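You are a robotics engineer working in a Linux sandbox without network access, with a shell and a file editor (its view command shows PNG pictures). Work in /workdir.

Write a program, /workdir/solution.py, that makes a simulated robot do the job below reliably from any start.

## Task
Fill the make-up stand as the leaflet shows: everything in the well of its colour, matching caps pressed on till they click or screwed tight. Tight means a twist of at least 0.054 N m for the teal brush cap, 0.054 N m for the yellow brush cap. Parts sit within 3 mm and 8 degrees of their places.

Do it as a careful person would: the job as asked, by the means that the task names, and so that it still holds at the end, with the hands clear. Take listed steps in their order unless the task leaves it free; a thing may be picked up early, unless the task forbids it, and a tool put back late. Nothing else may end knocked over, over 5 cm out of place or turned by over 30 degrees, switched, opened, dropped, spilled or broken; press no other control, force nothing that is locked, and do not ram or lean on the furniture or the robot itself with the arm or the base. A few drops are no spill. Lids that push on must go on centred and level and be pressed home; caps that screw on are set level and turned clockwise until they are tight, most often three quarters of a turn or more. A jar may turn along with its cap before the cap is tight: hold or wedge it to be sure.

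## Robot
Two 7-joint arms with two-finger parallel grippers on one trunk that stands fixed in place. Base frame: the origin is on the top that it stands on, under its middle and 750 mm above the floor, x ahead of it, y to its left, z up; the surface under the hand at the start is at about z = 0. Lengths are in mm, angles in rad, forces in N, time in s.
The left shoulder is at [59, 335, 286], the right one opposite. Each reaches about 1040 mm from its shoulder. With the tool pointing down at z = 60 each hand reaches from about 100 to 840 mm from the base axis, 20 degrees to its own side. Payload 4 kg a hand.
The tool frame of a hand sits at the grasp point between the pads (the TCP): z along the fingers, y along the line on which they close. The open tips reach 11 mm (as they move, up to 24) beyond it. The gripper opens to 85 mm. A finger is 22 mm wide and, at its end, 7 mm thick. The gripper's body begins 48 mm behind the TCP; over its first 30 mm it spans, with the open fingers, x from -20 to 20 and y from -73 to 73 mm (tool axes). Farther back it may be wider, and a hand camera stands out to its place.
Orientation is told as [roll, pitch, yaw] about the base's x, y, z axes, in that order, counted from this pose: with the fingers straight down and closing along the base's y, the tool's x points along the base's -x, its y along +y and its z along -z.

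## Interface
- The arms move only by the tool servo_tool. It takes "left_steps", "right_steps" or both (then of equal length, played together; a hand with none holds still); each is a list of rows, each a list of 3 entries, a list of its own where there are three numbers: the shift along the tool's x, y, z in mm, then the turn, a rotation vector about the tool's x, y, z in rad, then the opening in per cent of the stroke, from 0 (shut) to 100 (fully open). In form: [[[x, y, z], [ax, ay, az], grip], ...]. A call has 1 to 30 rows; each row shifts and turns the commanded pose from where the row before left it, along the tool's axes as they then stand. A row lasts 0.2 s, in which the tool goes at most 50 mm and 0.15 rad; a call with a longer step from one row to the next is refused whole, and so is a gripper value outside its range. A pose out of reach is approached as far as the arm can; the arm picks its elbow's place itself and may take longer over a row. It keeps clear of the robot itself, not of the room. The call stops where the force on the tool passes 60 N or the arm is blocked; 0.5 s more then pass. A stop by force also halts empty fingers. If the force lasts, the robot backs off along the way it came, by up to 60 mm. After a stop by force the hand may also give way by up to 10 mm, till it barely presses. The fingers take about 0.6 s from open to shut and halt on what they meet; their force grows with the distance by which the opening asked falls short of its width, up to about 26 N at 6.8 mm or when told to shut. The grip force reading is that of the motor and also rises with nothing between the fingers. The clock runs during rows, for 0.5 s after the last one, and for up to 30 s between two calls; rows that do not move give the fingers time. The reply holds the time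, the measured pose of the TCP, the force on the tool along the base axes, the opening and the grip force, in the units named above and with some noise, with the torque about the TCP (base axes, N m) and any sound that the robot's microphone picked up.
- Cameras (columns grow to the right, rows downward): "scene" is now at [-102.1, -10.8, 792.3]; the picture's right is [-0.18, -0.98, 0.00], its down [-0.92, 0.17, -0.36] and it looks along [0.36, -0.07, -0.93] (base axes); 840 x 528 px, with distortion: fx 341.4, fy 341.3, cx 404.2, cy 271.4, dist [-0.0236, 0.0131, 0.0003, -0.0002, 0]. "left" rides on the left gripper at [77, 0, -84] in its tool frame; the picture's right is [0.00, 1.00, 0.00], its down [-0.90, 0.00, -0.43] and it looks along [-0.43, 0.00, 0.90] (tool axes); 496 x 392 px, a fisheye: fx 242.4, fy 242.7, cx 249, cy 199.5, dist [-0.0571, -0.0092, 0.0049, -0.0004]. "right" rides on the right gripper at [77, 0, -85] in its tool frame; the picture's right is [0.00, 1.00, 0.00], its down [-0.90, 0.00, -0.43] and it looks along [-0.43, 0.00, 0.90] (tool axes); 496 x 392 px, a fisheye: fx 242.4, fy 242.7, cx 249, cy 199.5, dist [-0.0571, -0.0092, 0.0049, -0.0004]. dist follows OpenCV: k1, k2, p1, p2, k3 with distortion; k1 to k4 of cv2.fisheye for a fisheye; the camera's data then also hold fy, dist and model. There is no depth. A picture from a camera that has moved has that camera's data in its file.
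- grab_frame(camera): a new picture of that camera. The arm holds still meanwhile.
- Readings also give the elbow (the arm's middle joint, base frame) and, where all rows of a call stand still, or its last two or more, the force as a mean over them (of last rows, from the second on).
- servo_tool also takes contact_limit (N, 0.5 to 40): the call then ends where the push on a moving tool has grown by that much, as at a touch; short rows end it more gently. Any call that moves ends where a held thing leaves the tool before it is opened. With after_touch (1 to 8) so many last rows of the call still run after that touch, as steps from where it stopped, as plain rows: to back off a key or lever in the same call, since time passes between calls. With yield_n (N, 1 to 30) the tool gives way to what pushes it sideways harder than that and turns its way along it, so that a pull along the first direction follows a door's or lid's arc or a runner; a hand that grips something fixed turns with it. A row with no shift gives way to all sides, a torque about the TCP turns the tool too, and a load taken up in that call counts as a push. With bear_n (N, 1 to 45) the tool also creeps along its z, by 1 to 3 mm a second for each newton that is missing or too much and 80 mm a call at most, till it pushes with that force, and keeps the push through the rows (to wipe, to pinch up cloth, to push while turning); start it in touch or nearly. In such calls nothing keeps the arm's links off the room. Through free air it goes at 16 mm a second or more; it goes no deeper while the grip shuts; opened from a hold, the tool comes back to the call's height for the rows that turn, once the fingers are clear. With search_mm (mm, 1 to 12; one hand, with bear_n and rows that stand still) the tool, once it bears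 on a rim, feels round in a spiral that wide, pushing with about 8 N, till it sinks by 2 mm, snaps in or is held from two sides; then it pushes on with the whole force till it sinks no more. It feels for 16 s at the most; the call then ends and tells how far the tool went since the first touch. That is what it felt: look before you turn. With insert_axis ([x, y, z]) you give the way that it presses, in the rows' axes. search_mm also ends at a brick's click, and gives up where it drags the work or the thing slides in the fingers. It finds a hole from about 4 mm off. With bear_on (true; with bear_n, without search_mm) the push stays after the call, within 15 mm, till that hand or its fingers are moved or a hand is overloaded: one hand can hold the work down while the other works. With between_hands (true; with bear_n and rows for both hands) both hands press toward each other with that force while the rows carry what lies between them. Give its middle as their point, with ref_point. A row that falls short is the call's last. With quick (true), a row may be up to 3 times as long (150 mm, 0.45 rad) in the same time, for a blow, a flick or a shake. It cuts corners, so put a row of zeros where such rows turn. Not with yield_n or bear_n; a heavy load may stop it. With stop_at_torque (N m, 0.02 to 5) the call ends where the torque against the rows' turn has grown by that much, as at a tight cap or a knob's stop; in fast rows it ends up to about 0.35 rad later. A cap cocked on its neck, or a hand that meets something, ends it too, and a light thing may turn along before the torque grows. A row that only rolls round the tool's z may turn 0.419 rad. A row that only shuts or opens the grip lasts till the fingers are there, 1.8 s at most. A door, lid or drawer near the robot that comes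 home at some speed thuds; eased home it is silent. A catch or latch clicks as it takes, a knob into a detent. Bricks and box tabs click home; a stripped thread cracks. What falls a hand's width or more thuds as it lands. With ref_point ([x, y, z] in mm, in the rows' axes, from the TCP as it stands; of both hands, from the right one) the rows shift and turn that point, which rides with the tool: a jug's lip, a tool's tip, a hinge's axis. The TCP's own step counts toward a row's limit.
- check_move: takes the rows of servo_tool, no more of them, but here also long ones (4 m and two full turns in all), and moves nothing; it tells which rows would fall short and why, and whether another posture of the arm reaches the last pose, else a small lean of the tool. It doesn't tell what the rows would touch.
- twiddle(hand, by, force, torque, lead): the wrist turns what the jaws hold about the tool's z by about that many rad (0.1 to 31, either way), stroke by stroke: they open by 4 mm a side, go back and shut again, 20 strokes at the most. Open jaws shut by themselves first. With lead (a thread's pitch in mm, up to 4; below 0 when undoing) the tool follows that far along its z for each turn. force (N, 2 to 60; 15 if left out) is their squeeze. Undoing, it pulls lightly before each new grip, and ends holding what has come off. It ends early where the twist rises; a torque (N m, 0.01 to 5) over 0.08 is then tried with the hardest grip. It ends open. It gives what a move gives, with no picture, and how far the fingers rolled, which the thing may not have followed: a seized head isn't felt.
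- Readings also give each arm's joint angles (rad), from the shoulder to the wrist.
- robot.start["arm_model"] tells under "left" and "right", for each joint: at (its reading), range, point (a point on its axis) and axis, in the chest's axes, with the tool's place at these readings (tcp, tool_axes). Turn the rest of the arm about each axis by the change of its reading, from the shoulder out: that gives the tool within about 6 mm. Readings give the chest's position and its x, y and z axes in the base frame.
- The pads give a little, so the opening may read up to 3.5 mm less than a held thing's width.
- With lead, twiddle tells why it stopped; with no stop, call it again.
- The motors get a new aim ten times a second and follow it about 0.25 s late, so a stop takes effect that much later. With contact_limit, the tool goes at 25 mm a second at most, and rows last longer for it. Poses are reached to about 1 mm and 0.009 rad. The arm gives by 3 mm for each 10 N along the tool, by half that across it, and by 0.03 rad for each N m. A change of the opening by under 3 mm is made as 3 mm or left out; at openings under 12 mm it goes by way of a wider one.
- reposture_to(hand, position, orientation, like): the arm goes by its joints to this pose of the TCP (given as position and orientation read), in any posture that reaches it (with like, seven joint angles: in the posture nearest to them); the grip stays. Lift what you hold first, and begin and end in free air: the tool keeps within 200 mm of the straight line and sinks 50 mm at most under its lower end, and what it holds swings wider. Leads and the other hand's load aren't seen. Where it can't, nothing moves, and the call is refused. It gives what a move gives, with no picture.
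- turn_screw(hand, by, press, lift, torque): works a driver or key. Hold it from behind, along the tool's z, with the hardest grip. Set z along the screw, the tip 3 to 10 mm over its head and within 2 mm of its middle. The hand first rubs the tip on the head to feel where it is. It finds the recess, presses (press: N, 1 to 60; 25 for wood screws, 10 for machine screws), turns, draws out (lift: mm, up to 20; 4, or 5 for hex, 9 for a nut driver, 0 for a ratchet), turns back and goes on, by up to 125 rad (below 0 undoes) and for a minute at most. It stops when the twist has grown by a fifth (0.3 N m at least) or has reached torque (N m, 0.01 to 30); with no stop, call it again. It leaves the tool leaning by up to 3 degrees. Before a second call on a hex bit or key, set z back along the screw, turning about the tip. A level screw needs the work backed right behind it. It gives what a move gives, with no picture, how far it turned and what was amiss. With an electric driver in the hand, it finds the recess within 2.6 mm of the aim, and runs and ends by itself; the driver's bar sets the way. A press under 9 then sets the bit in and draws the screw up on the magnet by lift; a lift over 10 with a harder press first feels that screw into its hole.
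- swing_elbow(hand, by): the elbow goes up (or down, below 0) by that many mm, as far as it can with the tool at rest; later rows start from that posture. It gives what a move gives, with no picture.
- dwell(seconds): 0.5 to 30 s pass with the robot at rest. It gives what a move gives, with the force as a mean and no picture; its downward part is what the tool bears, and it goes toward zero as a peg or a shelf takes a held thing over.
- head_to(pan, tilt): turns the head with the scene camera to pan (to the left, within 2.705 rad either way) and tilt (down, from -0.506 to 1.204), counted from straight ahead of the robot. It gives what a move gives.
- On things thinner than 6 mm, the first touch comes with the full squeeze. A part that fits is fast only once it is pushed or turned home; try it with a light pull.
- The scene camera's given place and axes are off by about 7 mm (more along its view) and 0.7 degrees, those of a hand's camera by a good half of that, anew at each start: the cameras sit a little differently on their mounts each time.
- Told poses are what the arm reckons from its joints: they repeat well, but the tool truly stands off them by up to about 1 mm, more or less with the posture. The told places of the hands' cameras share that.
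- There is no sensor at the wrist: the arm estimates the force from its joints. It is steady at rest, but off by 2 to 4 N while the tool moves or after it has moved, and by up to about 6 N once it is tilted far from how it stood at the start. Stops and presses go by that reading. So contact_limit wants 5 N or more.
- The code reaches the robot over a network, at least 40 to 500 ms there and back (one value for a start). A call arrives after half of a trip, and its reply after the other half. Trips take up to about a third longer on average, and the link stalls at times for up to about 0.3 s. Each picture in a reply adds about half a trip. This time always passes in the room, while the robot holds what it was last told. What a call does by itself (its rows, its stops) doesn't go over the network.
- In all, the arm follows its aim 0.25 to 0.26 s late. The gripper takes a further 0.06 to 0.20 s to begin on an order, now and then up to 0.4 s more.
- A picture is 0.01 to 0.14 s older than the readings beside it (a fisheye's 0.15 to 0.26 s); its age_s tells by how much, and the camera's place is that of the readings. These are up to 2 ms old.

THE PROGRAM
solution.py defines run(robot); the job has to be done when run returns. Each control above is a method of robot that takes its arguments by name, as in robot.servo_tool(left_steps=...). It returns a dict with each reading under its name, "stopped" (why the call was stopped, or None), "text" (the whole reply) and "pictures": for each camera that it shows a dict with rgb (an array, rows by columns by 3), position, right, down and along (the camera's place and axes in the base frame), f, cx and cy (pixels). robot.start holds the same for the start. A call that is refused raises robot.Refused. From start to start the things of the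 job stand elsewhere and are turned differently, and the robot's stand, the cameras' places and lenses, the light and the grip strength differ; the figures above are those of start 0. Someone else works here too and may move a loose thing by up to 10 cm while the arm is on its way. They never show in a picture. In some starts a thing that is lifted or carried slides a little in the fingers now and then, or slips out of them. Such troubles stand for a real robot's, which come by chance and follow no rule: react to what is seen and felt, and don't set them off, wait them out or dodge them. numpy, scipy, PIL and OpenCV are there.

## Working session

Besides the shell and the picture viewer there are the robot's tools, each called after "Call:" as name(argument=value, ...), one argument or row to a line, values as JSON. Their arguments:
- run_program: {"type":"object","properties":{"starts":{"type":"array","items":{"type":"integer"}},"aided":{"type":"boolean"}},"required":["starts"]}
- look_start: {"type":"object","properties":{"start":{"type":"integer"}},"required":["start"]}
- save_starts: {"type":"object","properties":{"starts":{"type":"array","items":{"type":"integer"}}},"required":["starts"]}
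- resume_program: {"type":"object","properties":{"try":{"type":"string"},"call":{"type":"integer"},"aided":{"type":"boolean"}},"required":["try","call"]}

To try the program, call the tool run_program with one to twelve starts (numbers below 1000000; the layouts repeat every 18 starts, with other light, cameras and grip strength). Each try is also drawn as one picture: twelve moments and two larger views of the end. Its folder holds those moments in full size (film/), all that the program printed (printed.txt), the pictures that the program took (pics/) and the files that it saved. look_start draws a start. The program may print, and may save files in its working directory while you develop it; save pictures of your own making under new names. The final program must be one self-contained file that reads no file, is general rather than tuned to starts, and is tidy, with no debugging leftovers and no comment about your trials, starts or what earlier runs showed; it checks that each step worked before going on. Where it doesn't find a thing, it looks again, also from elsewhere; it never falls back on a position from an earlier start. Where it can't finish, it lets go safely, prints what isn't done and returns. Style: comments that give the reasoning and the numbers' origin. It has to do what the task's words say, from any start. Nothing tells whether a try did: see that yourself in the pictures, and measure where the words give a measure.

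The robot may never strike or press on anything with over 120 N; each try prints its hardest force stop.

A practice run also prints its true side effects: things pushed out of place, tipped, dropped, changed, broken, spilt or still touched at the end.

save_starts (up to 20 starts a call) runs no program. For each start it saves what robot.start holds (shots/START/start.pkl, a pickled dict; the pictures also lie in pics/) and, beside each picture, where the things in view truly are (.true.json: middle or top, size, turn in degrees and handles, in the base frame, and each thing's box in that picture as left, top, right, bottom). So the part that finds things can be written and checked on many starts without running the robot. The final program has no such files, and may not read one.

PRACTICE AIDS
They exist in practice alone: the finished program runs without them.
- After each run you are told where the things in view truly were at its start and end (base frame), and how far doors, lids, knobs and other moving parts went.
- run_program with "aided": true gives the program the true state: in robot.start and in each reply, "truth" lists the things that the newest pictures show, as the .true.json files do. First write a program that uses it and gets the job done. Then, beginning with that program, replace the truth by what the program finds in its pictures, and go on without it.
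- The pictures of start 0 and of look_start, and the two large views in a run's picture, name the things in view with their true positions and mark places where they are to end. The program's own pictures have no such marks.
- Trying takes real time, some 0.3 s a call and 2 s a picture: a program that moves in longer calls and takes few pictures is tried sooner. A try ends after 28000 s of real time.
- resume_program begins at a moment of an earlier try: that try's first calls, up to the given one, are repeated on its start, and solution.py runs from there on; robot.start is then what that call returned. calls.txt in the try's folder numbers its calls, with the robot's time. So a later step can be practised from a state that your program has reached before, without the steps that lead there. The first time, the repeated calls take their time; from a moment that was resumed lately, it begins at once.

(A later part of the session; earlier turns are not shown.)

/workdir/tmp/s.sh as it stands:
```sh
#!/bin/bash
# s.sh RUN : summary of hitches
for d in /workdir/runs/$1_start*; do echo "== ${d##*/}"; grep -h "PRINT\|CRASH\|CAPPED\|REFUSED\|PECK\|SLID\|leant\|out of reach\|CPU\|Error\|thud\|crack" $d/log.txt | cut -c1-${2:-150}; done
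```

Call:
run_program(
  starts=[0,12,13,5,15,9,7],
  aided=true,
)

```text
start 0: the program ran to its end; ended at 1430 s after 515 calls; force stops 0; side effects: none; picture: runs/024_start0/film.png
truly, at the start (base frame, mm): make-up stand middle [266.0, -2.0, 15.0], turned 12.0 degrees; pink lipstick middle [288.0, 329.0, 44.0], turned -28.0 degrees; red lipstick middle [357.0, 170.0, 44.0], turned 48.0 degrees; purple lipstick middle [360.0, 325.0, 44.0], turned 175.0 degrees; orange lipstick middle [156.0, 186.0, 9.0], turned 90.0 degrees; teal nail polish middle [368.0, 270.0, 33.0], turned -64.0 degrees; yellow nail polish middle [159.0, 267.0, 14.0], turned 78.0 degrees; blue blusher brush middle [385.0, 210.0, 65.0], turned 90.0 degrees; pink lipstick cap middle [172.0, -178.0, 10.0], turned -92.0 degrees; red lipstick cap middle [302.0, -230.0, 30.0], turned -82.0 degrees; purple lipstick cap middle [398.0, -137.0, 10.0], turned 179.0 degrees; orange lipstick cap middle [301.0, -358.0, 30.0], turned -163.0 degrees; teal brush cap middle [316.0, -165.0, 18.0], turned -37.0 degrees; yellow brush cap middle [339.0, -304.0, 18.0], turned -100.0 degrees; make-up stand leaflet middle [538.0, -24.0, 133.0], turned -92.0 degrees; cream trolley middle [488.0, 525.0, 382.0], turned -90.0 degrees
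truly, at the end (base frame, mm): make-up stand middle [266.0, -2.0, 15.0], turned 12.0 degrees; pink lipstick middle [198.0, -39.0, 50.0], turned -31.0 degrees; red lipstick middle [246.0, -29.0, 50.0], turned 31.0 degrees; purple lipstick middle [296.0, -19.0, 50.0], turned -172.0 degrees; orange lipstick middle [345.0, -8.0, 50.0], turned 63.0 degrees; teal nail polish middle [205.0, 18.0, 39.0], turned -79.0 degrees; yellow nail polish middle [314.0, 42.0, 39.0], turned 11.0 degrees; blue blusher brush middle [258.0, 39.0, 71.0], turned 138.0 degrees; pink lipstick cap middle [198.0, -39.0, 72.0], turned -86.0 degrees; red lipstick cap middle [246.0, -29.0, 72.0], turned -108.0 degrees; purple lipstick cap middle [296.0, -19.0, 72.0], turned -157.0 degrees; orange lipstick cap middle [345.0, -8.0, 72.0], turned -166.0 degrees; teal brush cap middle [205.0, 18.0, 60.0], turned -153.0 degrees; yellow brush cap middle [314.0, 42.0, 60.0], turned 47.0 degrees; make-up stand leaflet middle [538.0, -24.0, 133.0], turned -92.0 degrees; make-up stand fittings board middle [310.0, -260.0, 17.0], turned -90.0 degrees
truly, parts that move: trolley wheel turns from 0 (shut) to 360 (open) degrees: 0 at the start, 0 to 0 on the way, 0 at the end; top white drawer unit drawer slides from 0 (shut) to 475 (open) mm: 0 at the start, 0 to 0 on the way, 0 at the end; trolley castor turns from 0 (shut) to 360 (open) degrees: 0 at the start, 0 to 0 on the way, 0 at the end
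done 13 hitches 2

start 12: the program ran to its end; ended at 1278 s after 405 calls; force stops 0; side effects: none; picture: runs/024_start12/film.png
truly, at the start (base frame, mm): make-up stand middle [279.0, -37.0, 15.0], turned -175.0 degrees; pink lipstick middle [327.0, 281.0, 44.0], turned -179.0 degrees; red lipstick middle [285.0, 281.0, 44.0], turned 166.0 degrees; purple lipstick middle [158.0, 321.0, 9.0], turned 90.0 degrees; orange lipstick middle [375.0, 315.0, 44.0], turned -36.0 degrees; teal nail polish middle [311.0, 382.0, 14.0], turned -171.0 degrees; yellow nail polish middle [329.0, 167.0, 33.0], turned -59.0 degrees; blue blusher brush middle [385.0, 210.0, 65.0], turned 90.0 degrees; pink lipstick cap middle [409.0, -348.0, 30.0], turned -109.0 degrees; red lipstick cap middle [236.0, -245.0, 30.0], turned -111.0 degrees; purple lipstick cap middle [314.0, -137.0, 10.0], turned -180.0 degrees; orange lipstick cap middle [359.0, -287.0, 30.0], turned 33.0 degrees; teal brush cap middle [389.0, -195.0, 18.0], turned -76.0 degrees; yellow brush cap middle [196.0, -310.0, 17.0], turned -89.0 degrees; make-up stand leaflet middle [554.0, -22.0, 133.0], turned -90.0 degrees; make-up stand parts board middle [310.0, 240.0, 16.0], turned -90.0 degrees
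truly, at the end (base frame, mm): make-up stand middle [279.0, -37.0, 15.0], turned -175.0 degrees; pink lipstick middle [352.0, -8.0, 50.0], turned -168.0 degrees; red lipstick middle [302.0, -13.0, 50.0], turned 158.0 degrees; purple lipstick middle [252.0, -17.0, 50.0], turned -117.0 degrees; orange lipstick middle [203.0, -21.0, 50.0], turned -49.0 degrees; teal nail polish middle [338.0, -67.0, 39.0], turned 4.0 degrees; yellow nail polish middle [226.0, -76.0, 39.0], turned 4.0 degrees; blue blusher brush middle [282.0, -79.0, 71.0], turned 143.0 degrees; pink lipstick cap middle [352.0, -8.0, 72.0], turned -107.0 degrees; red lipstick cap middle [302.0, -13.0, 72.0], turned -97.0 degrees; purple lipstick cap middle [252.0, -17.0, 72.0], turned -132.0 degrees; orange lipstick cap middle [203.0, -21.0, 72.0], turned 39.0 degrees; teal brush cap middle [338.0, -67.0, 60.0], turned -27.0 degrees; yellow brush cap middle [226.0, -76.0, 60.0], turned -143.0 degrees; make-up stand fittings board middle [310.0, -260.0, 17.0], turned -90.0 degrees; make-up stand leaflet middle [554.0, -22.0, 133.0], turned -90.0 degrees
truly, parts that move: trolley castor turns from 0 (shut) to 360 (open) degrees: 0 at the start, 0 to 0 on the way, 0 at the end; trolley wheel turns from 0 (shut) to 360 (open) degrees: 0 at the start, 0 to 0 on the way, 0 at the end; top white drawer unit drawer slides from 0 (shut) to 475 (open) mm: 0 at the start, 0 to 0 on the way, 0 at the end
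done 13 hitches 2

start 13: the program ran to its end; ended at 980 s after 345 calls; force stops 0; side effects: none; picture: runs/024_start13/film.png
truly, at the start (base frame, mm): make-up stand middle [267.0, -15.0, 15.0], turned -92.0 degrees; pink lipstick middle [411.0, 323.0, 44.0], turned -68.0 degrees; red lipstick middle [337.0, 276.0, 44.0], turned -174.0 degrees; purple lipstick middle [468.0, 277.0, 9.0], turned 89.0 degrees; orange lipstick middle [339.0, 211.0, 44.0], turned -4.0 degrees; teal nail polish middle [264.0, 162.0, 33.0], turned -33.0 degrees; yellow nail polish middle [358.0, 326.0, 33.0], turned -36.0 degrees; blue blusher brush middle [385.0, 210.0, 65.0], turned 90.0 degrees; pink lipstick cap middle [235.0, -203.0, 30.0], turned 132.0 degrees; red lipstick cap middle [341.0, -381.0, 10.0], turned -1.0 degrees; purple lipstick cap middle [393.0, -305.0, 30.0], turned 1.0 degrees; orange lipstick cap middle [288.0, -248.0, 30.0], turned -58.0 degrees; teal brush cap middle [403.0, -397.0, 10.0], turned -97.0 degrees; yellow brush cap middle [395.0, -206.0, 18.0], turned 62.0 degrees; make-up stand leaflet middle [549.0, -60.0, 133.0], turned -91.0 degrees; make-up stand parts board middle [310.0, 240.0, 16.0], turned -90.0 degrees
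truly, at the end (base frame, mm): make-up stand middle [267.0, -15.0, 15.0], turned -92.0 degrees; pink lipstick middle [247.0, 61.0, 50.0], turned -70.0 degrees; red lipstick middle [246.0, 11.0, 50.0], turned 152.0 degrees; purple lipstick middle [243.0, -39.0, 50.0], turned 37.0 degrees; orange lipstick middle [242.0, -89.0, 50.0], turned -6.0 degrees; teal nail polish middle [302.0, 40.0, 39.0], turned -2.0 degrees; yellow nail polish middle [299.0, -72.0, 39.0], turned -3.0 degrees; blue blusher brush middle [309.0, -16.0, 71.0], turned -137.0 degrees; pink lipstick cap middle [247.0, 61.0, 72.0], turned 129.0 degrees; red lipstick cap middle [246.0, 11.0, 72.0], turned -78.0 degrees; purple lipstick cap middle [243.0, -39.0, 72.0], turned -4.0 degrees; orange lipstick cap middle [242.0, -89.0, 72.0], turned -93.0 degrees; teal brush cap middle [302.0, 40.0, 60.0], turned 12.0 degrees; yellow brush cap middle [299.0, -72.0, 60.0], turned -161.0 degrees; make-up stand fittings board middle [311.0, -255.0, 17.0], turned -95.0 degrees; make-up stand leaflet middle [549.0, -60.0, 133.0], turned -91.0 degrees
truly, parts that move: trolley castor turns from 0 (shut) to 360 (open) degrees: 0 at the start, 0 to 0 on the way, 0 at the end; top white drawer unit drawer slides from 0 (shut) to 475 (open) mm: 0 at the start, 0 to 0 on the way, 0 at the end
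done 13 hitches 0

start 5: the program ran to its end; ended at 1054 s after 387 calls; force stops 0; side effects: none; picture: runs/024_start5/film.png
truly, at the start (base frame, mm): make-up stand middle [235.0, 63.0, 15.0], turned -92.0 degrees; pink lipstick middle [152.0, 210.0, 44.0], turned 72.0 degrees; red lipstick middle [223.0, 321.0, 44.0], turned 152.0 degrees; purple lipstick middle [212.0, 439.0, 9.0], turned -177.0 degrees; orange lipstick middle [173.0, 385.0, 44.0], turned -104.0 degrees; teal nail polish middle [303.0, 316.0, 33.0], turned 100.0 degrees; yellow nail polish middle [300.0, 429.0, 14.0], turned 73.0 degrees; blue blusher brush middle [335.0, 260.0, 65.0], turned 90.0 degrees; pink lipstick cap middle [177.0, -262.0, 30.0], turned 90.0 degrees; red lipstick cap middle [124.0, -152.0, 10.0], turned 91.0 degrees; purple lipstick cap middle [272.0, -143.0, 30.0], turned -15.0 degrees; orange lipstick cap middle [250.0, -218.0, 30.0], turned -142.0 degrees; teal brush cap middle [77.0, -204.0, 10.0], turned -96.0 degrees; yellow brush cap middle [247.0, -289.0, 18.0], turned -63.0 degrees; make-up stand leaflet middle [485.0, 53.0, 133.0], turned -90.0 degrees; make-up stand parts board middle [260.0, 290.0, 16.0], turned -90.0 degrees
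truly, at the end (base frame, mm): make-up stand middle [235.0, 63.0, 15.0], turned -92.0 degrees; pink lipstick middle [215.0, 138.0, 50.0], turned 99.0 degrees; red lipstick middle [214.0, 88.0, 50.0], turned 71.0 degrees; purple lipstick middle [212.0, 39.0, 50.0], turned -148.0 degrees; orange lipstick middle [211.0, -11.0, 50.0], turned -157.0 degrees; teal nail polish middle [271.0, 117.0, 39.0], turned 87.0 degrees; yellow nail polish middle [267.0, 5.0, 39.0], turned 87.0 degrees; blue blusher brush middle [276.0, 61.0, 71.0], turned 173.0 degrees; pink lipstick cap middle [215.0, 138.0, 72.0], turned 104.0 degrees; red lipstick cap middle [214.0, 88.0, 72.0], turned 133.0 degrees; purple lipstick cap middle [212.0, 39.0, 72.0], turned -31.0 degrees; orange lipstick cap middle [211.0, -11.0, 72.0], turned -167.0 degrees; teal brush cap middle [271.0, 117.0, 60.0], turned 46.0 degrees; yellow brush cap middle [267.0, 5.0, 60.0], turned 173.0 degrees; make-up stand leaflet middle [485.0, 53.0, 133.0], turned -90.0 degrees; dark brown hand towel middle [438.0, -501.0, 13.0], its own corners [[521.0, -634.0, 3.0], [236.0, -534.0, 4.0], [286.0, -584.0, 4.0], [499.0, -659.0, 9.0]], 27% lying open
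truly, parts that move: trolley castor turns from 0 (shut) to 360 (open) degrees: 0 at the start, 0 to 0 on the way, 0 at the end; trolley wheel turns from 0 (shut) to 360 (open) degrees: 0 at the start, 0 to 0 on the way, 0 at the end
done 13 hitches 0

start 15: the program ran to its end; ended at 1893 s after 721 calls; force stops 0; side effects: vanity blue is still touched; picture: runs/024_start15/film.png
truly, at the start (base frame, mm): make-up stand middle [218.0, -77.0, 15.0], turned 20.0 degrees; pink lipstick middle [104.0, 127.0, 9.0], turned -83.0 degrees; red lipstick middle [158.0, 267.0, 44.0], turned -111.0 degrees; purple lipstick middle [288.0, 204.0, 44.0], turned 123.0 degrees; orange lipstick middle [305.0, 243.0, 44.0], turned 125.0 degrees; teal nail polish middle [234.0, 336.0, 14.0], turned -75.0 degrees; yellow nail polish middle [414.0, 213.0, 14.0], turned -172.0 degrees; blue blusher brush middle [335.0, 160.0, 65.0], turned 90.0 degrees; pink lipstick cap middle [254.0, -311.0, 30.0], turned 101.0 degrees; red lipstick cap middle [164.0, -216.0, 30.0], turned 20.0 degrees; purple lipstick cap middle [343.0, -227.0, 30.0], turned 96.0 degrees; orange lipstick cap middle [225.0, -371.0, 30.0], turned 155.0 degrees; teal brush cap middle [196.0, -211.0, 18.0], turned -44.0 degrees; yellow brush cap middle [341.0, -382.0, 18.0], turned 90.0 degrees; make-up stand leaflet middle [503.0, -56.0, 133.0], turned -82.0 degrees; cream trolley middle [438.0, 475.0, 382.0], turned -90.0 degrees
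truly, at the end (base frame, mm): make-up stand middle [218.0, -77.0, 15.0], turned 20.0 degrees; pink lipstick middle [155.0, -123.0, 50.0], turned -92.0 degrees; red lipstick middle [202.0, -107.0, 50.0], turned -86.0 degrees; purple lipstick middle [248.0, -90.0, 50.0], turned 155.0 degrees; orange lipstick middle [296.0, -73.0, 50.0], turned 119.0 degrees; teal nail polish middle [144.0, -60.0, 46.0], turned -160.0 degrees; yellow nail polish middle [259.0, -27.0, 39.0], turned 19.0 degrees; blue blusher brush middle [204.0, -37.0, 205.0], turned -170.0 degrees; pink lipstick cap middle [155.0, -123.0, 72.0], turned 133.0 degrees; red lipstick cap middle [202.0, -107.0, 72.0], turned 22.0 degrees; purple lipstick cap middle [248.0, -90.0, 72.0], turned 96.0 degrees; orange lipstick cap middle [296.0, -73.0, 72.0], turned 169.0 degrees; teal brush cap middle [212.0, -53.0, 40.0], turned 29.0 degrees; yellow brush cap middle [259.0, -27.0, 60.0], turned -53.0 degrees; make-up stand parts board middle [260.0, 190.0, 16.0], turned -90.0 degrees; make-up stand leaflet middle [503.0, -56.0, 133.0], turned -82.0 degrees
truly, parts that move: trolley castor turns from 0 (shut) to 360 (open) degrees: 0 at the start, 0 to 0 on the way, 0 at the end; trolley wheel turns from 0 (shut) to 360 (open) degrees: 0 at the start, 0 to 0 on the way, 0 at the end
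CAPPED
done 11 hitches 20

start 9: the program ran to its end; ended at 1552 s after 588 calls; force stops 0; side effects: none; picture: runs/024_start9/film.png
truly, at the start (base frame, mm): make-up stand middle [267.0, 1.0, 15.0], turned -74.0 degrees; pink lipstick middle [378.0, 162.0, 44.0], turned 96.0 degrees; red lipstick middle [271.0, 198.0, 44.0], turned -61.0 degrees; purple lipstick middle [386.0, 258.0, 44.0], turned 104.0 degrees; orange lipstick middle [315.0, 162.0, 44.0], turned 134.0 degrees; teal nail polish middle [379.0, 315.0, 33.0], turned 47.0 degrees; yellow nail polish middle [203.0, 238.0, 33.0], turned 121.0 degrees; blue blusher brush middle [385.0, 210.0, 65.0], turned 90.0 degrees; pink lipstick cap middle [343.0, -163.0, 30.0], turned -155.0 degrees; red lipstick cap middle [303.0, -258.0, 30.0], turned -42.0 degrees; purple lipstick cap middle [261.0, -346.0, 30.0], turned -170.0 degrees; orange lipstick cap middle [172.0, -199.0, 10.0], turned -87.0 degrees; teal brush cap middle [172.0, -269.0, 10.0], turned 179.0 degrees; yellow brush cap middle [392.0, -243.0, 18.0], turned -127.0 degrees; make-up stand leaflet middle [547.0, -64.0, 133.0], turned -96.0 degrees; make-up stand parts board middle [310.0, 240.0, 16.0], turned -90.0 degrees
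truly, at the end (base frame, mm): make-up stand middle [267.0, 1.0, 15.0], turned -74.0 degrees; pink lipstick middle [224.0, 67.0, 50.0], turned 102.0 degrees; red lipstick middle [238.0, 20.0, 50.0], turned -65.0 degrees; purple lipstick middle [251.0, -29.0, 50.0], turned 127.0 degrees; orange lipstick middle [265.0, -77.0, 50.0], turned 113.0 degrees; teal nail polish middle [284.0, 64.0, 39.0], turned 15.0 degrees; yellow nail polish middle [314.0, -43.0, 39.0], turned 106.0 degrees; blue blusher brush middle [370.0, 29.0, 10.0], turned -39.0 degrees; pink lipstick cap middle [224.0, 67.0, 72.0], turned -151.0 degrees; red lipstick cap middle [238.0, 20.0, 72.0], turned -28.0 degrees; purple lipstick cap middle [251.0, -29.0, 72.0], turned -2.0 degrees; orange lipstick cap middle [265.0, -77.0, 72.0], turned -165.0 degrees; teal brush cap middle [284.0, 64.0, 60.0], turned -63.0 degrees; yellow brush cap middle [282.0, 15.0, 40.0], turned -155.0 degrees; make-up stand leaflet middle [547.0, -64.0, 133.0], turned -96.0 degrees; make-up stand parts board middle [310.0, 240.0, 16.0], turned -90.0 degrees
truly, parts that move: trolley castor turns from 0 (shut) to 360 (open) degrees: 0 at the start, 0 to 0 on the way, 0 at the end; top white drawer unit drawer slides from 0 (shut) to 475 (open) mm: 0 at the start, 0 to 0 on the way, 0 at the end
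CAPPED
done 11 hitches 20

start 7: the program ran to its end; ended at 1141 s after 396 calls; force stops 0; side effects: none; picture: runs/024_start7/film.png
truly, at the start (base frame, mm): make-up stand middle [288.0, 6.0, 15.0], turned -87.0 degrees; pink lipstick middle [357.0, 256.0, 44.0], turned 45.0 degrees; red lipstick middle [164.0, 324.0, 9.0], turned -90.0 degrees; purple lipstick middle [370.0, 332.0, 44.0], turned 88.0 degrees; orange lipstick middle [265.0, 252.0, 44.0], turned 126.0 degrees; teal nail polish middle [204.0, 234.0, 33.0], turned 77.0 degrees; yellow nail polish middle [332.0, 199.0, 33.0], turned -107.0 degrees; blue blusher brush middle [385.0, 210.0, 65.0], turned 90.0 degrees; pink lipstick cap middle [329.0, -356.0, 30.0], turned 107.0 degrees; red lipstick cap middle [409.0, -322.0, 30.0], turned 86.0 degrees; purple lipstick cap middle [328.0, -136.0, 10.0], turned -4.0 degrees; orange lipstick cap middle [366.0, -318.0, 30.0], turned 103.0 degrees; teal brush cap middle [234.0, -237.0, 18.0], turned 138.0 degrees; yellow brush cap middle [221.0, -170.0, 18.0], turned 59.0 degrees; make-up stand parts board middle [310.0, 240.0, 16.0], turned -90.0 degrees; cream trolley middle [488.0, 525.0, 382.0], turned -90.0 degrees
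truly, at the end (base frame, mm): make-up stand middle [288.0, 6.0, 15.0], turned -87.0 degrees; pink lipstick middle [262.0, 79.0, 50.0], turned 35.0 degrees; red lipstick middle [265.0, 31.0, 50.0], turned -178.0 degrees; purple lipstick middle [291.0, 278.0, 18.0], turned 73.0 degrees; orange lipstick middle [270.0, -69.0, 50.0], turned 13.0 degrees; teal nail polish middle [318.0, 64.0, 39.0], turned 91.0 degrees; yellow nail polish middle [325.0, -48.0, 39.0], turned -88.0 degrees; blue blusher brush middle [329.0, 8.0, 71.0], turned 139.0 degrees; pink lipstick cap middle [262.0, 79.0, 72.0], turned 105.0 degrees; red lipstick cap middle [265.0, 31.0, 72.0], turned 89.0 degrees; purple lipstick cap middle [328.0, -136.0, 10.0], turned -4.0 degrees; orange lipstick cap middle [270.0, -69.0, 72.0], turned 107.0 degrees; teal brush cap middle [318.0, 64.0, 60.0], turned 178.0 degrees; yellow brush cap middle [325.0, -48.0, 60.0], turned -21.0 degrees; make-up stand fittings board middle [310.0, -260.0, 17.0], turned -90.0 degrees; make-up stand leaflet middle [556.0, -18.0, 133.0], turned -82.0 degrees
truly, parts that move: trolley castor turns from 0 (shut) to 360 (open) degrees: 0 at the start, 0 to 0 on the way, 0 at the end; top white drawer unit drawer slides from 0 (shut) to 475 (open) mm: 0 at the start, 0 to 0 on the way, 0 at the end; trolley wheel turns from 0 (shut) to 360 (open) degrees: 0 at the start, 0 to 0 on the way, 0 at the end
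done 11 hitches 8
```

```bash
cd /workdir; tmp/s.sh 024 | head -100; grep EXP runs/024_start0/log.txt; tail -5 tmp/k6.txt; tail -5 tmp/k7.txt
```

```text
== 024_start0
  419.6 REFUSED reposture_to it found no way there; nothing moved left [[0.873, 0.276, 0.213, 1.974, 1.433, -0.072, 0.595], [0.223, -0.798, -0.051, 1.
  838.7 REFUSED reposture_to it found no way there; nothing moved left [[-1.976, -0.688, -1.644, 2.342, -0.639, 1.562, 0.096], [0.675, 0.178, 0.794, 1
  888.2 PRINT lipstick: the stand may have been moved
  977.5 PRINT orange lipstick: the stand may have been moved
 1048.1 REFUSED reposture_to it found no way there; nothing moved left [[-1.873, -0.466, -1.604, 2.161, -0.316, 1.094, 1.25], [-0.035, 0.15, -0.035, 1
 1050.6 REFUSED reposture_to it found no way there; nothing moved left [[-1.34, -0.229, -1.449, 2.047, -0.166, 1.126, 0.819], [-0.035, 0.152, -0.035, 
 1430.0 PRINT The stand is filled.
 1430.0 CPU 97
== 024_start12
  177.6 PECK teal nail polish seat [337.  -52.9  56.4]
  213.8 PRINT yellow nail polish: the left arm stopped: stopped in row 6 (left hand): the held thing left the tool; the commanded pose is now the meas
  216.7 PRINT nail polish: the yellow nail polish is out of the hand
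  274.9 inhand yellow nail polish SLID [-0.3  0.   4.5] 0deg true [ 0.2 -0.3  4.3]
 1246.5 inhand blue blusher brush SLID [-3.4  0.   3.7] 0deg true [-0.1  0.4 -0.2]
 1252.7 inhand blue blusher brush SLID [-3.4  0.   3.7] 0deg true [-0.2  0.5 -0.5]
 1277.3 PRINT The stand is filled.
 1277.3 CPU 86
== 024_start13
  954.1 PECK blue blusher brush seat [316.1 -16.5  68.6]
  979.7 PRINT The stand is filled.
  979.7 CPU 61
== 024_start15
  166.3 inhand teal nail polish SLID [-1.7  0.   5.2] 4deg true [ 22.5  -0.6 -22.7]
  172.9 inhand teal nail polish SLID [-0.1  0.   4. ] 4deg true [ 23.   -0.7 -22.2]
  214.4 PRINT yellow nail polish: the left arm stopped: stopped in row 8 (left hand): the held thing left the tool; the commanded pose is now the meas
  217.5 PRINT nail polish: the yellow nail polish is out of the hand
  338.5 PRINT brush cap: the teal brush cap is not quite where it seemed
  396.8 PECK teal brush cap seat [168.9 -79.3  78.5]
  958.6 PECK pink lipstick seat [ 173.2 -127.4   56.1]
 1275.0 PRINT blue blusher brush: the left hand met something
 1278.8 PRINT blue blusher brush: the hand can't put the blue blusher brush there as it holds it
 1280.2 PRINT blue blusher brush: the hand can't put the blue blusher brush there as it holds it
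 1281.5 PRINT blue blusher brush: the hand can't put the blue blusher brush there as it holds it
 1282.9 PRINT blue blusher brush: the hand can't put the blue blusher brush there as it holds it
 1284.2 PRINT blue blusher brush: the hand can't put the blue blusher brush there as it holds it
 1285.6 PRINT blue blusher brush: the hand can't put the blue blusher brush there as it holds it
 1293.7 #499 l advance.deliver.grip 2 [207.8 -45.9 104.1] F [-1.8 -1.   0.5] w 25.6 heard: thud
 1293.7 PRINT blusher brush: the blue blusher brush is out of the hand
 1355.6 PRINT blusher brush: the stand may have been moved
 1462.5 PRINT blue blusher brush: the right hand met something
 1476.1 inhand blue blusher brush SLID [-0.3  0.   2. ] 4deg true [-2.   0.3  0.6]
 1519.8 inhand blue blusher brush SLID [-4.1  0.   4.4] 0deg true [-0.4 -0.4 -3.1]
 1523.5 inhand blue blusher brush SLID [ 1.   0.  -1.1] 4deg true [-0.3  0.  -2.3]
 1529.4 PECK blue blusher brush seat [203.4 -20.6  65.5]
 1578.9 PRINT blue blusher brush: the blue blusher brush doesn't go in
 1585.3 inhand blue blusher brush SLID [ 1.   0.  -1.1] 4deg true [-0.6 -0.3 -3.3]
 1647.4 PRINT blue blusher brush: the stand may have been moved
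 1678.6 PRINT blue blusher brush: the right hand met something
 1682.5 REFUSED reposture_to it found no way there; nothing moved right [[0.084, -0.787, -0.089, 1.599, 0.155, 1.871, -2.58], [0.744, 0.869, -1.07, 1.
 1732.0 PRINT blue blusher brush: the stand may have been moved
 1763.8 PRINT blue blusher brush: the right hand met something
 1773.9 inhand blue blusher brush SLID [2.7 0.  2.9] 0deg true [ 2.3 -0.1  3.7]
 1813.1 PRINT blue blusher brush: the stand may have been moved
 1843.7 PRINT blue blusher brush: the right hand met something
 1892.7 PRINT blue blusher brush: the stand may have been moved
 1892.7 CAPPED
 1892.7 CPU 122
== 024_start5
  291.7 PECK teal brush cap seat [270.7  99.1  83. ]
  881.1 PECK red lipstick cap seat [229.2  87.8  89.2]
 1027.8 inhand blue blusher brush SLID [-4.1  0.   4.4] 0deg true [ 0.1 -0.2  0.3]
 1033.3 inhand blue blusher brush SLID [-3.8  0.   4. ] 0deg true [0.2 0.2 0.3]
 1053.5 PRINT The stand is filled.
 1053.5 CPU 79
== 024_start7
  588.8 PECK red lipstick seat [276.8  17.1  57.7]
  685.9 #219 l carry.travel.move 30 [357.  275.3 212.6] F [ 1.8 -0.5 -0.1] w 0.0 heard: thud stopped in row 8 (left hand): the held thing left the too
  685.9 PRINT purple lipstick: the left arm stopped: stopped in row 8 (left hand): the held thing left the tool; the commanded pose is now the measure
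  688.3 PRINT lipstick: the purple lipstick is out of the hand
  811.8 PRINT lipstick: no hand gets at the purple lipstick
  836.4 PRINT lipstick: no hand gets at the purple lipstick
  863.4 PRINT lipstick: no hand gets at the purple lipstick
 1059.5 PRINT lipstick: no hand gets at the purple lipstick
 1081.7 PRINT lipstick: no hand gets at the purple lipstick
 1102.8 PRINT lipstick: no hand gets at the purple lipstick
 1140.7 PRINT Not done: purple lipstick, purple lipstick cap
 1140.7 CPU 159
== 024_start9
  204.5 PRINT teal brush cap: the right arm stopped: stopped in row 5 (right hand): the held thing left the tool; the commanded pose is now the measur
  207.6 PRINT brush cap: the teal brush cap is out of the hand
  288.5 inhand teal brush cap SLID [-1.8  0.   3.6] 4deg true [2.  0.4 1. ]
  495.6 REFUSED reposture_to it found no way there; nothing moved right [[0.668, -0.545, 0.215, 1.906, 0.119, 1.77, -0.457], [0.326, 0.307, -0.73, 2.1
  525.5 PECK yellow brush cap seat [323.3 -58.   79.5]
 1217.7 PRINT purple lipstick cap: the stand may have been moved
 1300.2 inhand blue blusher brush SLID [ 1.   0.  -1.1] 8deg true [1.4 0.1 1.6]
 1300.2 PRINT blue blusher brush: the blue blusher brush has slid far in the grip
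 1302.2 PRINT blue blusher brush: the hand can't put the blue blusher brush there as it holds it
 1303.8 PRINT blue blusher brush: the hand can't put the blue blusher brush there as it holds it
 1305.3 PRINT blue blusher brush: the hand can't put the blue blusher brush there as it holds it
 1306.8 PRINT blue blusher brush: the hand can't put the blue blusher brush there as it holds it
 1308.3 PRINT blue blusher brush: the hand can't put the blue blusher brush there as it holds it
 1309.8 PRINT blue blusher brush: the hand can't put the blue blusher brush there as it holds it
 1319.0 PRINT blusher brush: the blue blusher brush is out of the hand
 1396.8 inhand blue blusher brush SLID [-8.8  0.   9.5] 4deg true [-7.1 -0.2 14.4]
 1396.8 PRINT blue blusher brush: the blue blusher brush has slid far in the grip
 1398.9 PRINT blue blusher brush: the hand can't put the blue blusher brush there as it holds it
 1400.4 PRINT blue blusher brush: the hand can't put the blue blusher brush there as it holds it
 1402.0 PRINT blue blusher brush: the hand can't put the blue blusher brush there as it holds it
 1403.5 PRINT blue blusher brush: the hand can't put the blue blusher brush there as it holds it
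  118.4 EXP orange lipstick None (90, 0) went [-3.   2.7  0.2] 42.0
  155.3 EXP pink lipstick cap None (126, 1) went [ 2.6  1.3 -0.2] 24.0
  195.9 EXP teal brush cap None (102, 0) went [-5.1 -0.2 -0.1] 21.0
  241.6 EXP orange lipstick 0 (0.45, 6, 2) went [-16.3 -12.4   0. ] 3.0
  288.1 EXP pink lipstick cap 0 (0.45, 3, 3) went [-21.8  -7.8   0. ] 176.0
  322.4 EXP pink lipstick cap 90 (0.45, 1, 1) went [-8.1 25.3 -0.1] 178.0
== 86 ok t=941 cpu=53 route=3 calls=219 pics=102 plan=40 moves=18 swings=19
== 87 ok t=835 cpu=28 route=2 calls=210 pics=99 swings=7 plan=20 moves=17
== 88 ok t=823 cpu=32 route=3 swings=20 calls=192 pics=93 plan=21 moves=15
== 89 ok t=782 cpu=30 route=3 calls=179 swings=24 pics=90 plan=20 moves=14
== 90 ok t=936 cpu=29 route=3 calls=238 pics=105 plan=18 moves=19 swings=6
   593 DROP blue blusher brush [252.6 318.1  16.3] [-1.   0.1  0. ]
   619 MOVED pink lipstick [349.5 484.5   9.5] [-0.4 -0.9  0. ]
   634 STUCK [('pink lipstick', array([349.5, 484.5,   9.5]), array([-0.4, -0.9,  0. ]))]
   634 CAPPED
== 24 ok t=890 cpu=28 route=3 calls=224 pics=106 plan=17 moves=18 swings=9 hitch=3
```

```bash
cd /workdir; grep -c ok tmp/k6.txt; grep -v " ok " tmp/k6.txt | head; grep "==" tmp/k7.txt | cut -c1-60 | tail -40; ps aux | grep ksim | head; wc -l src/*
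```

```text
73
   213 PRINT brush cap: the right arm has no free way to [ 271. -185.  173.]
    60 PRINT nail polish: the left arm has no free way to [182. 203. 174.]
   463 PRINT lipstick: the left arm has no free way to [188. 257. 177.]
   307 PRINT SHOVE yellow brush cap [ 229.6 -275.    18.3] 40.0 (90, 0)
   539 PRINT lipstick: the left arm has no free way to [189. 231. 174.]
   435 PRINT orange lipstick: the hand can't put the orange lipstick there as it holds it
   770 PRINT SHOVE orange lipstick cap [ 445.9 -292.3   10. ] [ -0.5 -11.    0. ] (0.45, 0, 2)
    56 PRINT nail polish: the left arm can't make way
    89 PRINT SHOVE teal nail polish [169.2 350.1  14. ] [  8.  -26.8   0. ] (0.9, 7, 2)
   375 PRINT brush cap: the left arm can't make way
== 0 ok t=989 cpu=33 route=4 calls=225 pics=108 plan=21 move
== 1 ok t=1230 cpu=45 route=7 calls=292 pics=149 plan=26 mov
== 2 ok t=1160 cpu=66 route=4 calls=286 pics=126 plan=49 mov
== 3 ok t=1432 cpu=178 route=9 calls=350 pics=167 swings=27 
== 4 FAIL ['re-l', 'pi-lc', 're-lc', 'pu-lc', 'or-lc', 'bl-b
== 5 ok t=1544 cpu=85 route=8 calls=365 swings=42 pics=173 p
== 6 FAIL ['re-l', 'pi-lc', 're-lc', 'pu-lc', 'or-lc', 'bl-b
== 7 ok t=1074 cpu=54 route=4 swings=23 calls=262 pics=126 p
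== 8 ok t=1152 cpu=80 route=7 calls=281 pics=145 swings=24 p
== 9 ok t=917 cpu=36 route=6 calls=217 pics=111 plan=21 move
== 10 ok t=1042 cpu=43 route=5 calls=254 pics=123 plan=28 mo
== 11 ok t=1042 cpu=83 route=6 calls=238 pics=110 plan=65 mo
== 12 FAIL ['te-np', 'te-bc', 'ye-bc', 'pi-l', 're-l', 'pu-l
== 13 ok t=902 cpu=25 route=3 calls=225 pics=107 plan=14 mov
== 14 ok t=1042 cpu=39 route=5 calls=244 pics=114 plan=23 mo
== 15 ok t=1220 cpu=58 route=6 calls=308 pics=141 swings=17 
== 16 ok t=1235 cpu=232 route=7 swings=34 calls=302 pics=136
== 17 ok t=1459 cpu=229 route=10 calls=330 swings=54 pics=15
== 18 ok t=1411 cpu=93 route=6 calls=353 pics=162 plan=75 mo
== 19 ok t=912 cpu=48 route=4 calls=228 pics=110 plan=36 mov
== 20 ok t=1031 cpu=55 route=4 calls=258 pics=124 plan=41 mo
== 21 ok t=1261 cpu=151 route=7 calls=287 pics=133 swings=39
== 22 ok t=998 cpu=36 route=4 calls=241 pics=117 plan=24 mov
== 23 FAIL ['pi-l', 'pi-lc', 're-lc', 'pu-lc', 'or-lc', 'bl-
== 24 ok t=890 cpu=28 route=3 calls=224 pics=106 plan=17 mov
agent     7788  0.0  0.1   5260  4200 ?        S    16:59   0:00 sh -c python3 ksim.py jit=1 seed=5 $(seq 18 90) > k6.txt; python3 ksim.py jit=1 seed=6 drop=0.15 move=0.1 $(seq 0 35) > k7.txt
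agent     8096  0.0  0.0   4320  2652 ?        S    17:55   0:00 grep ksim
   192 src/a_kin.py
   143 src/b_things.py
   302 src/c_view.py
   223 src/d_find.py
   159 src/e_scene.py
   356 src/f_arm.py
   341 src/g_plan.py
   329 src/h_look.py
   352 src/i_job.py
  2397 total
```

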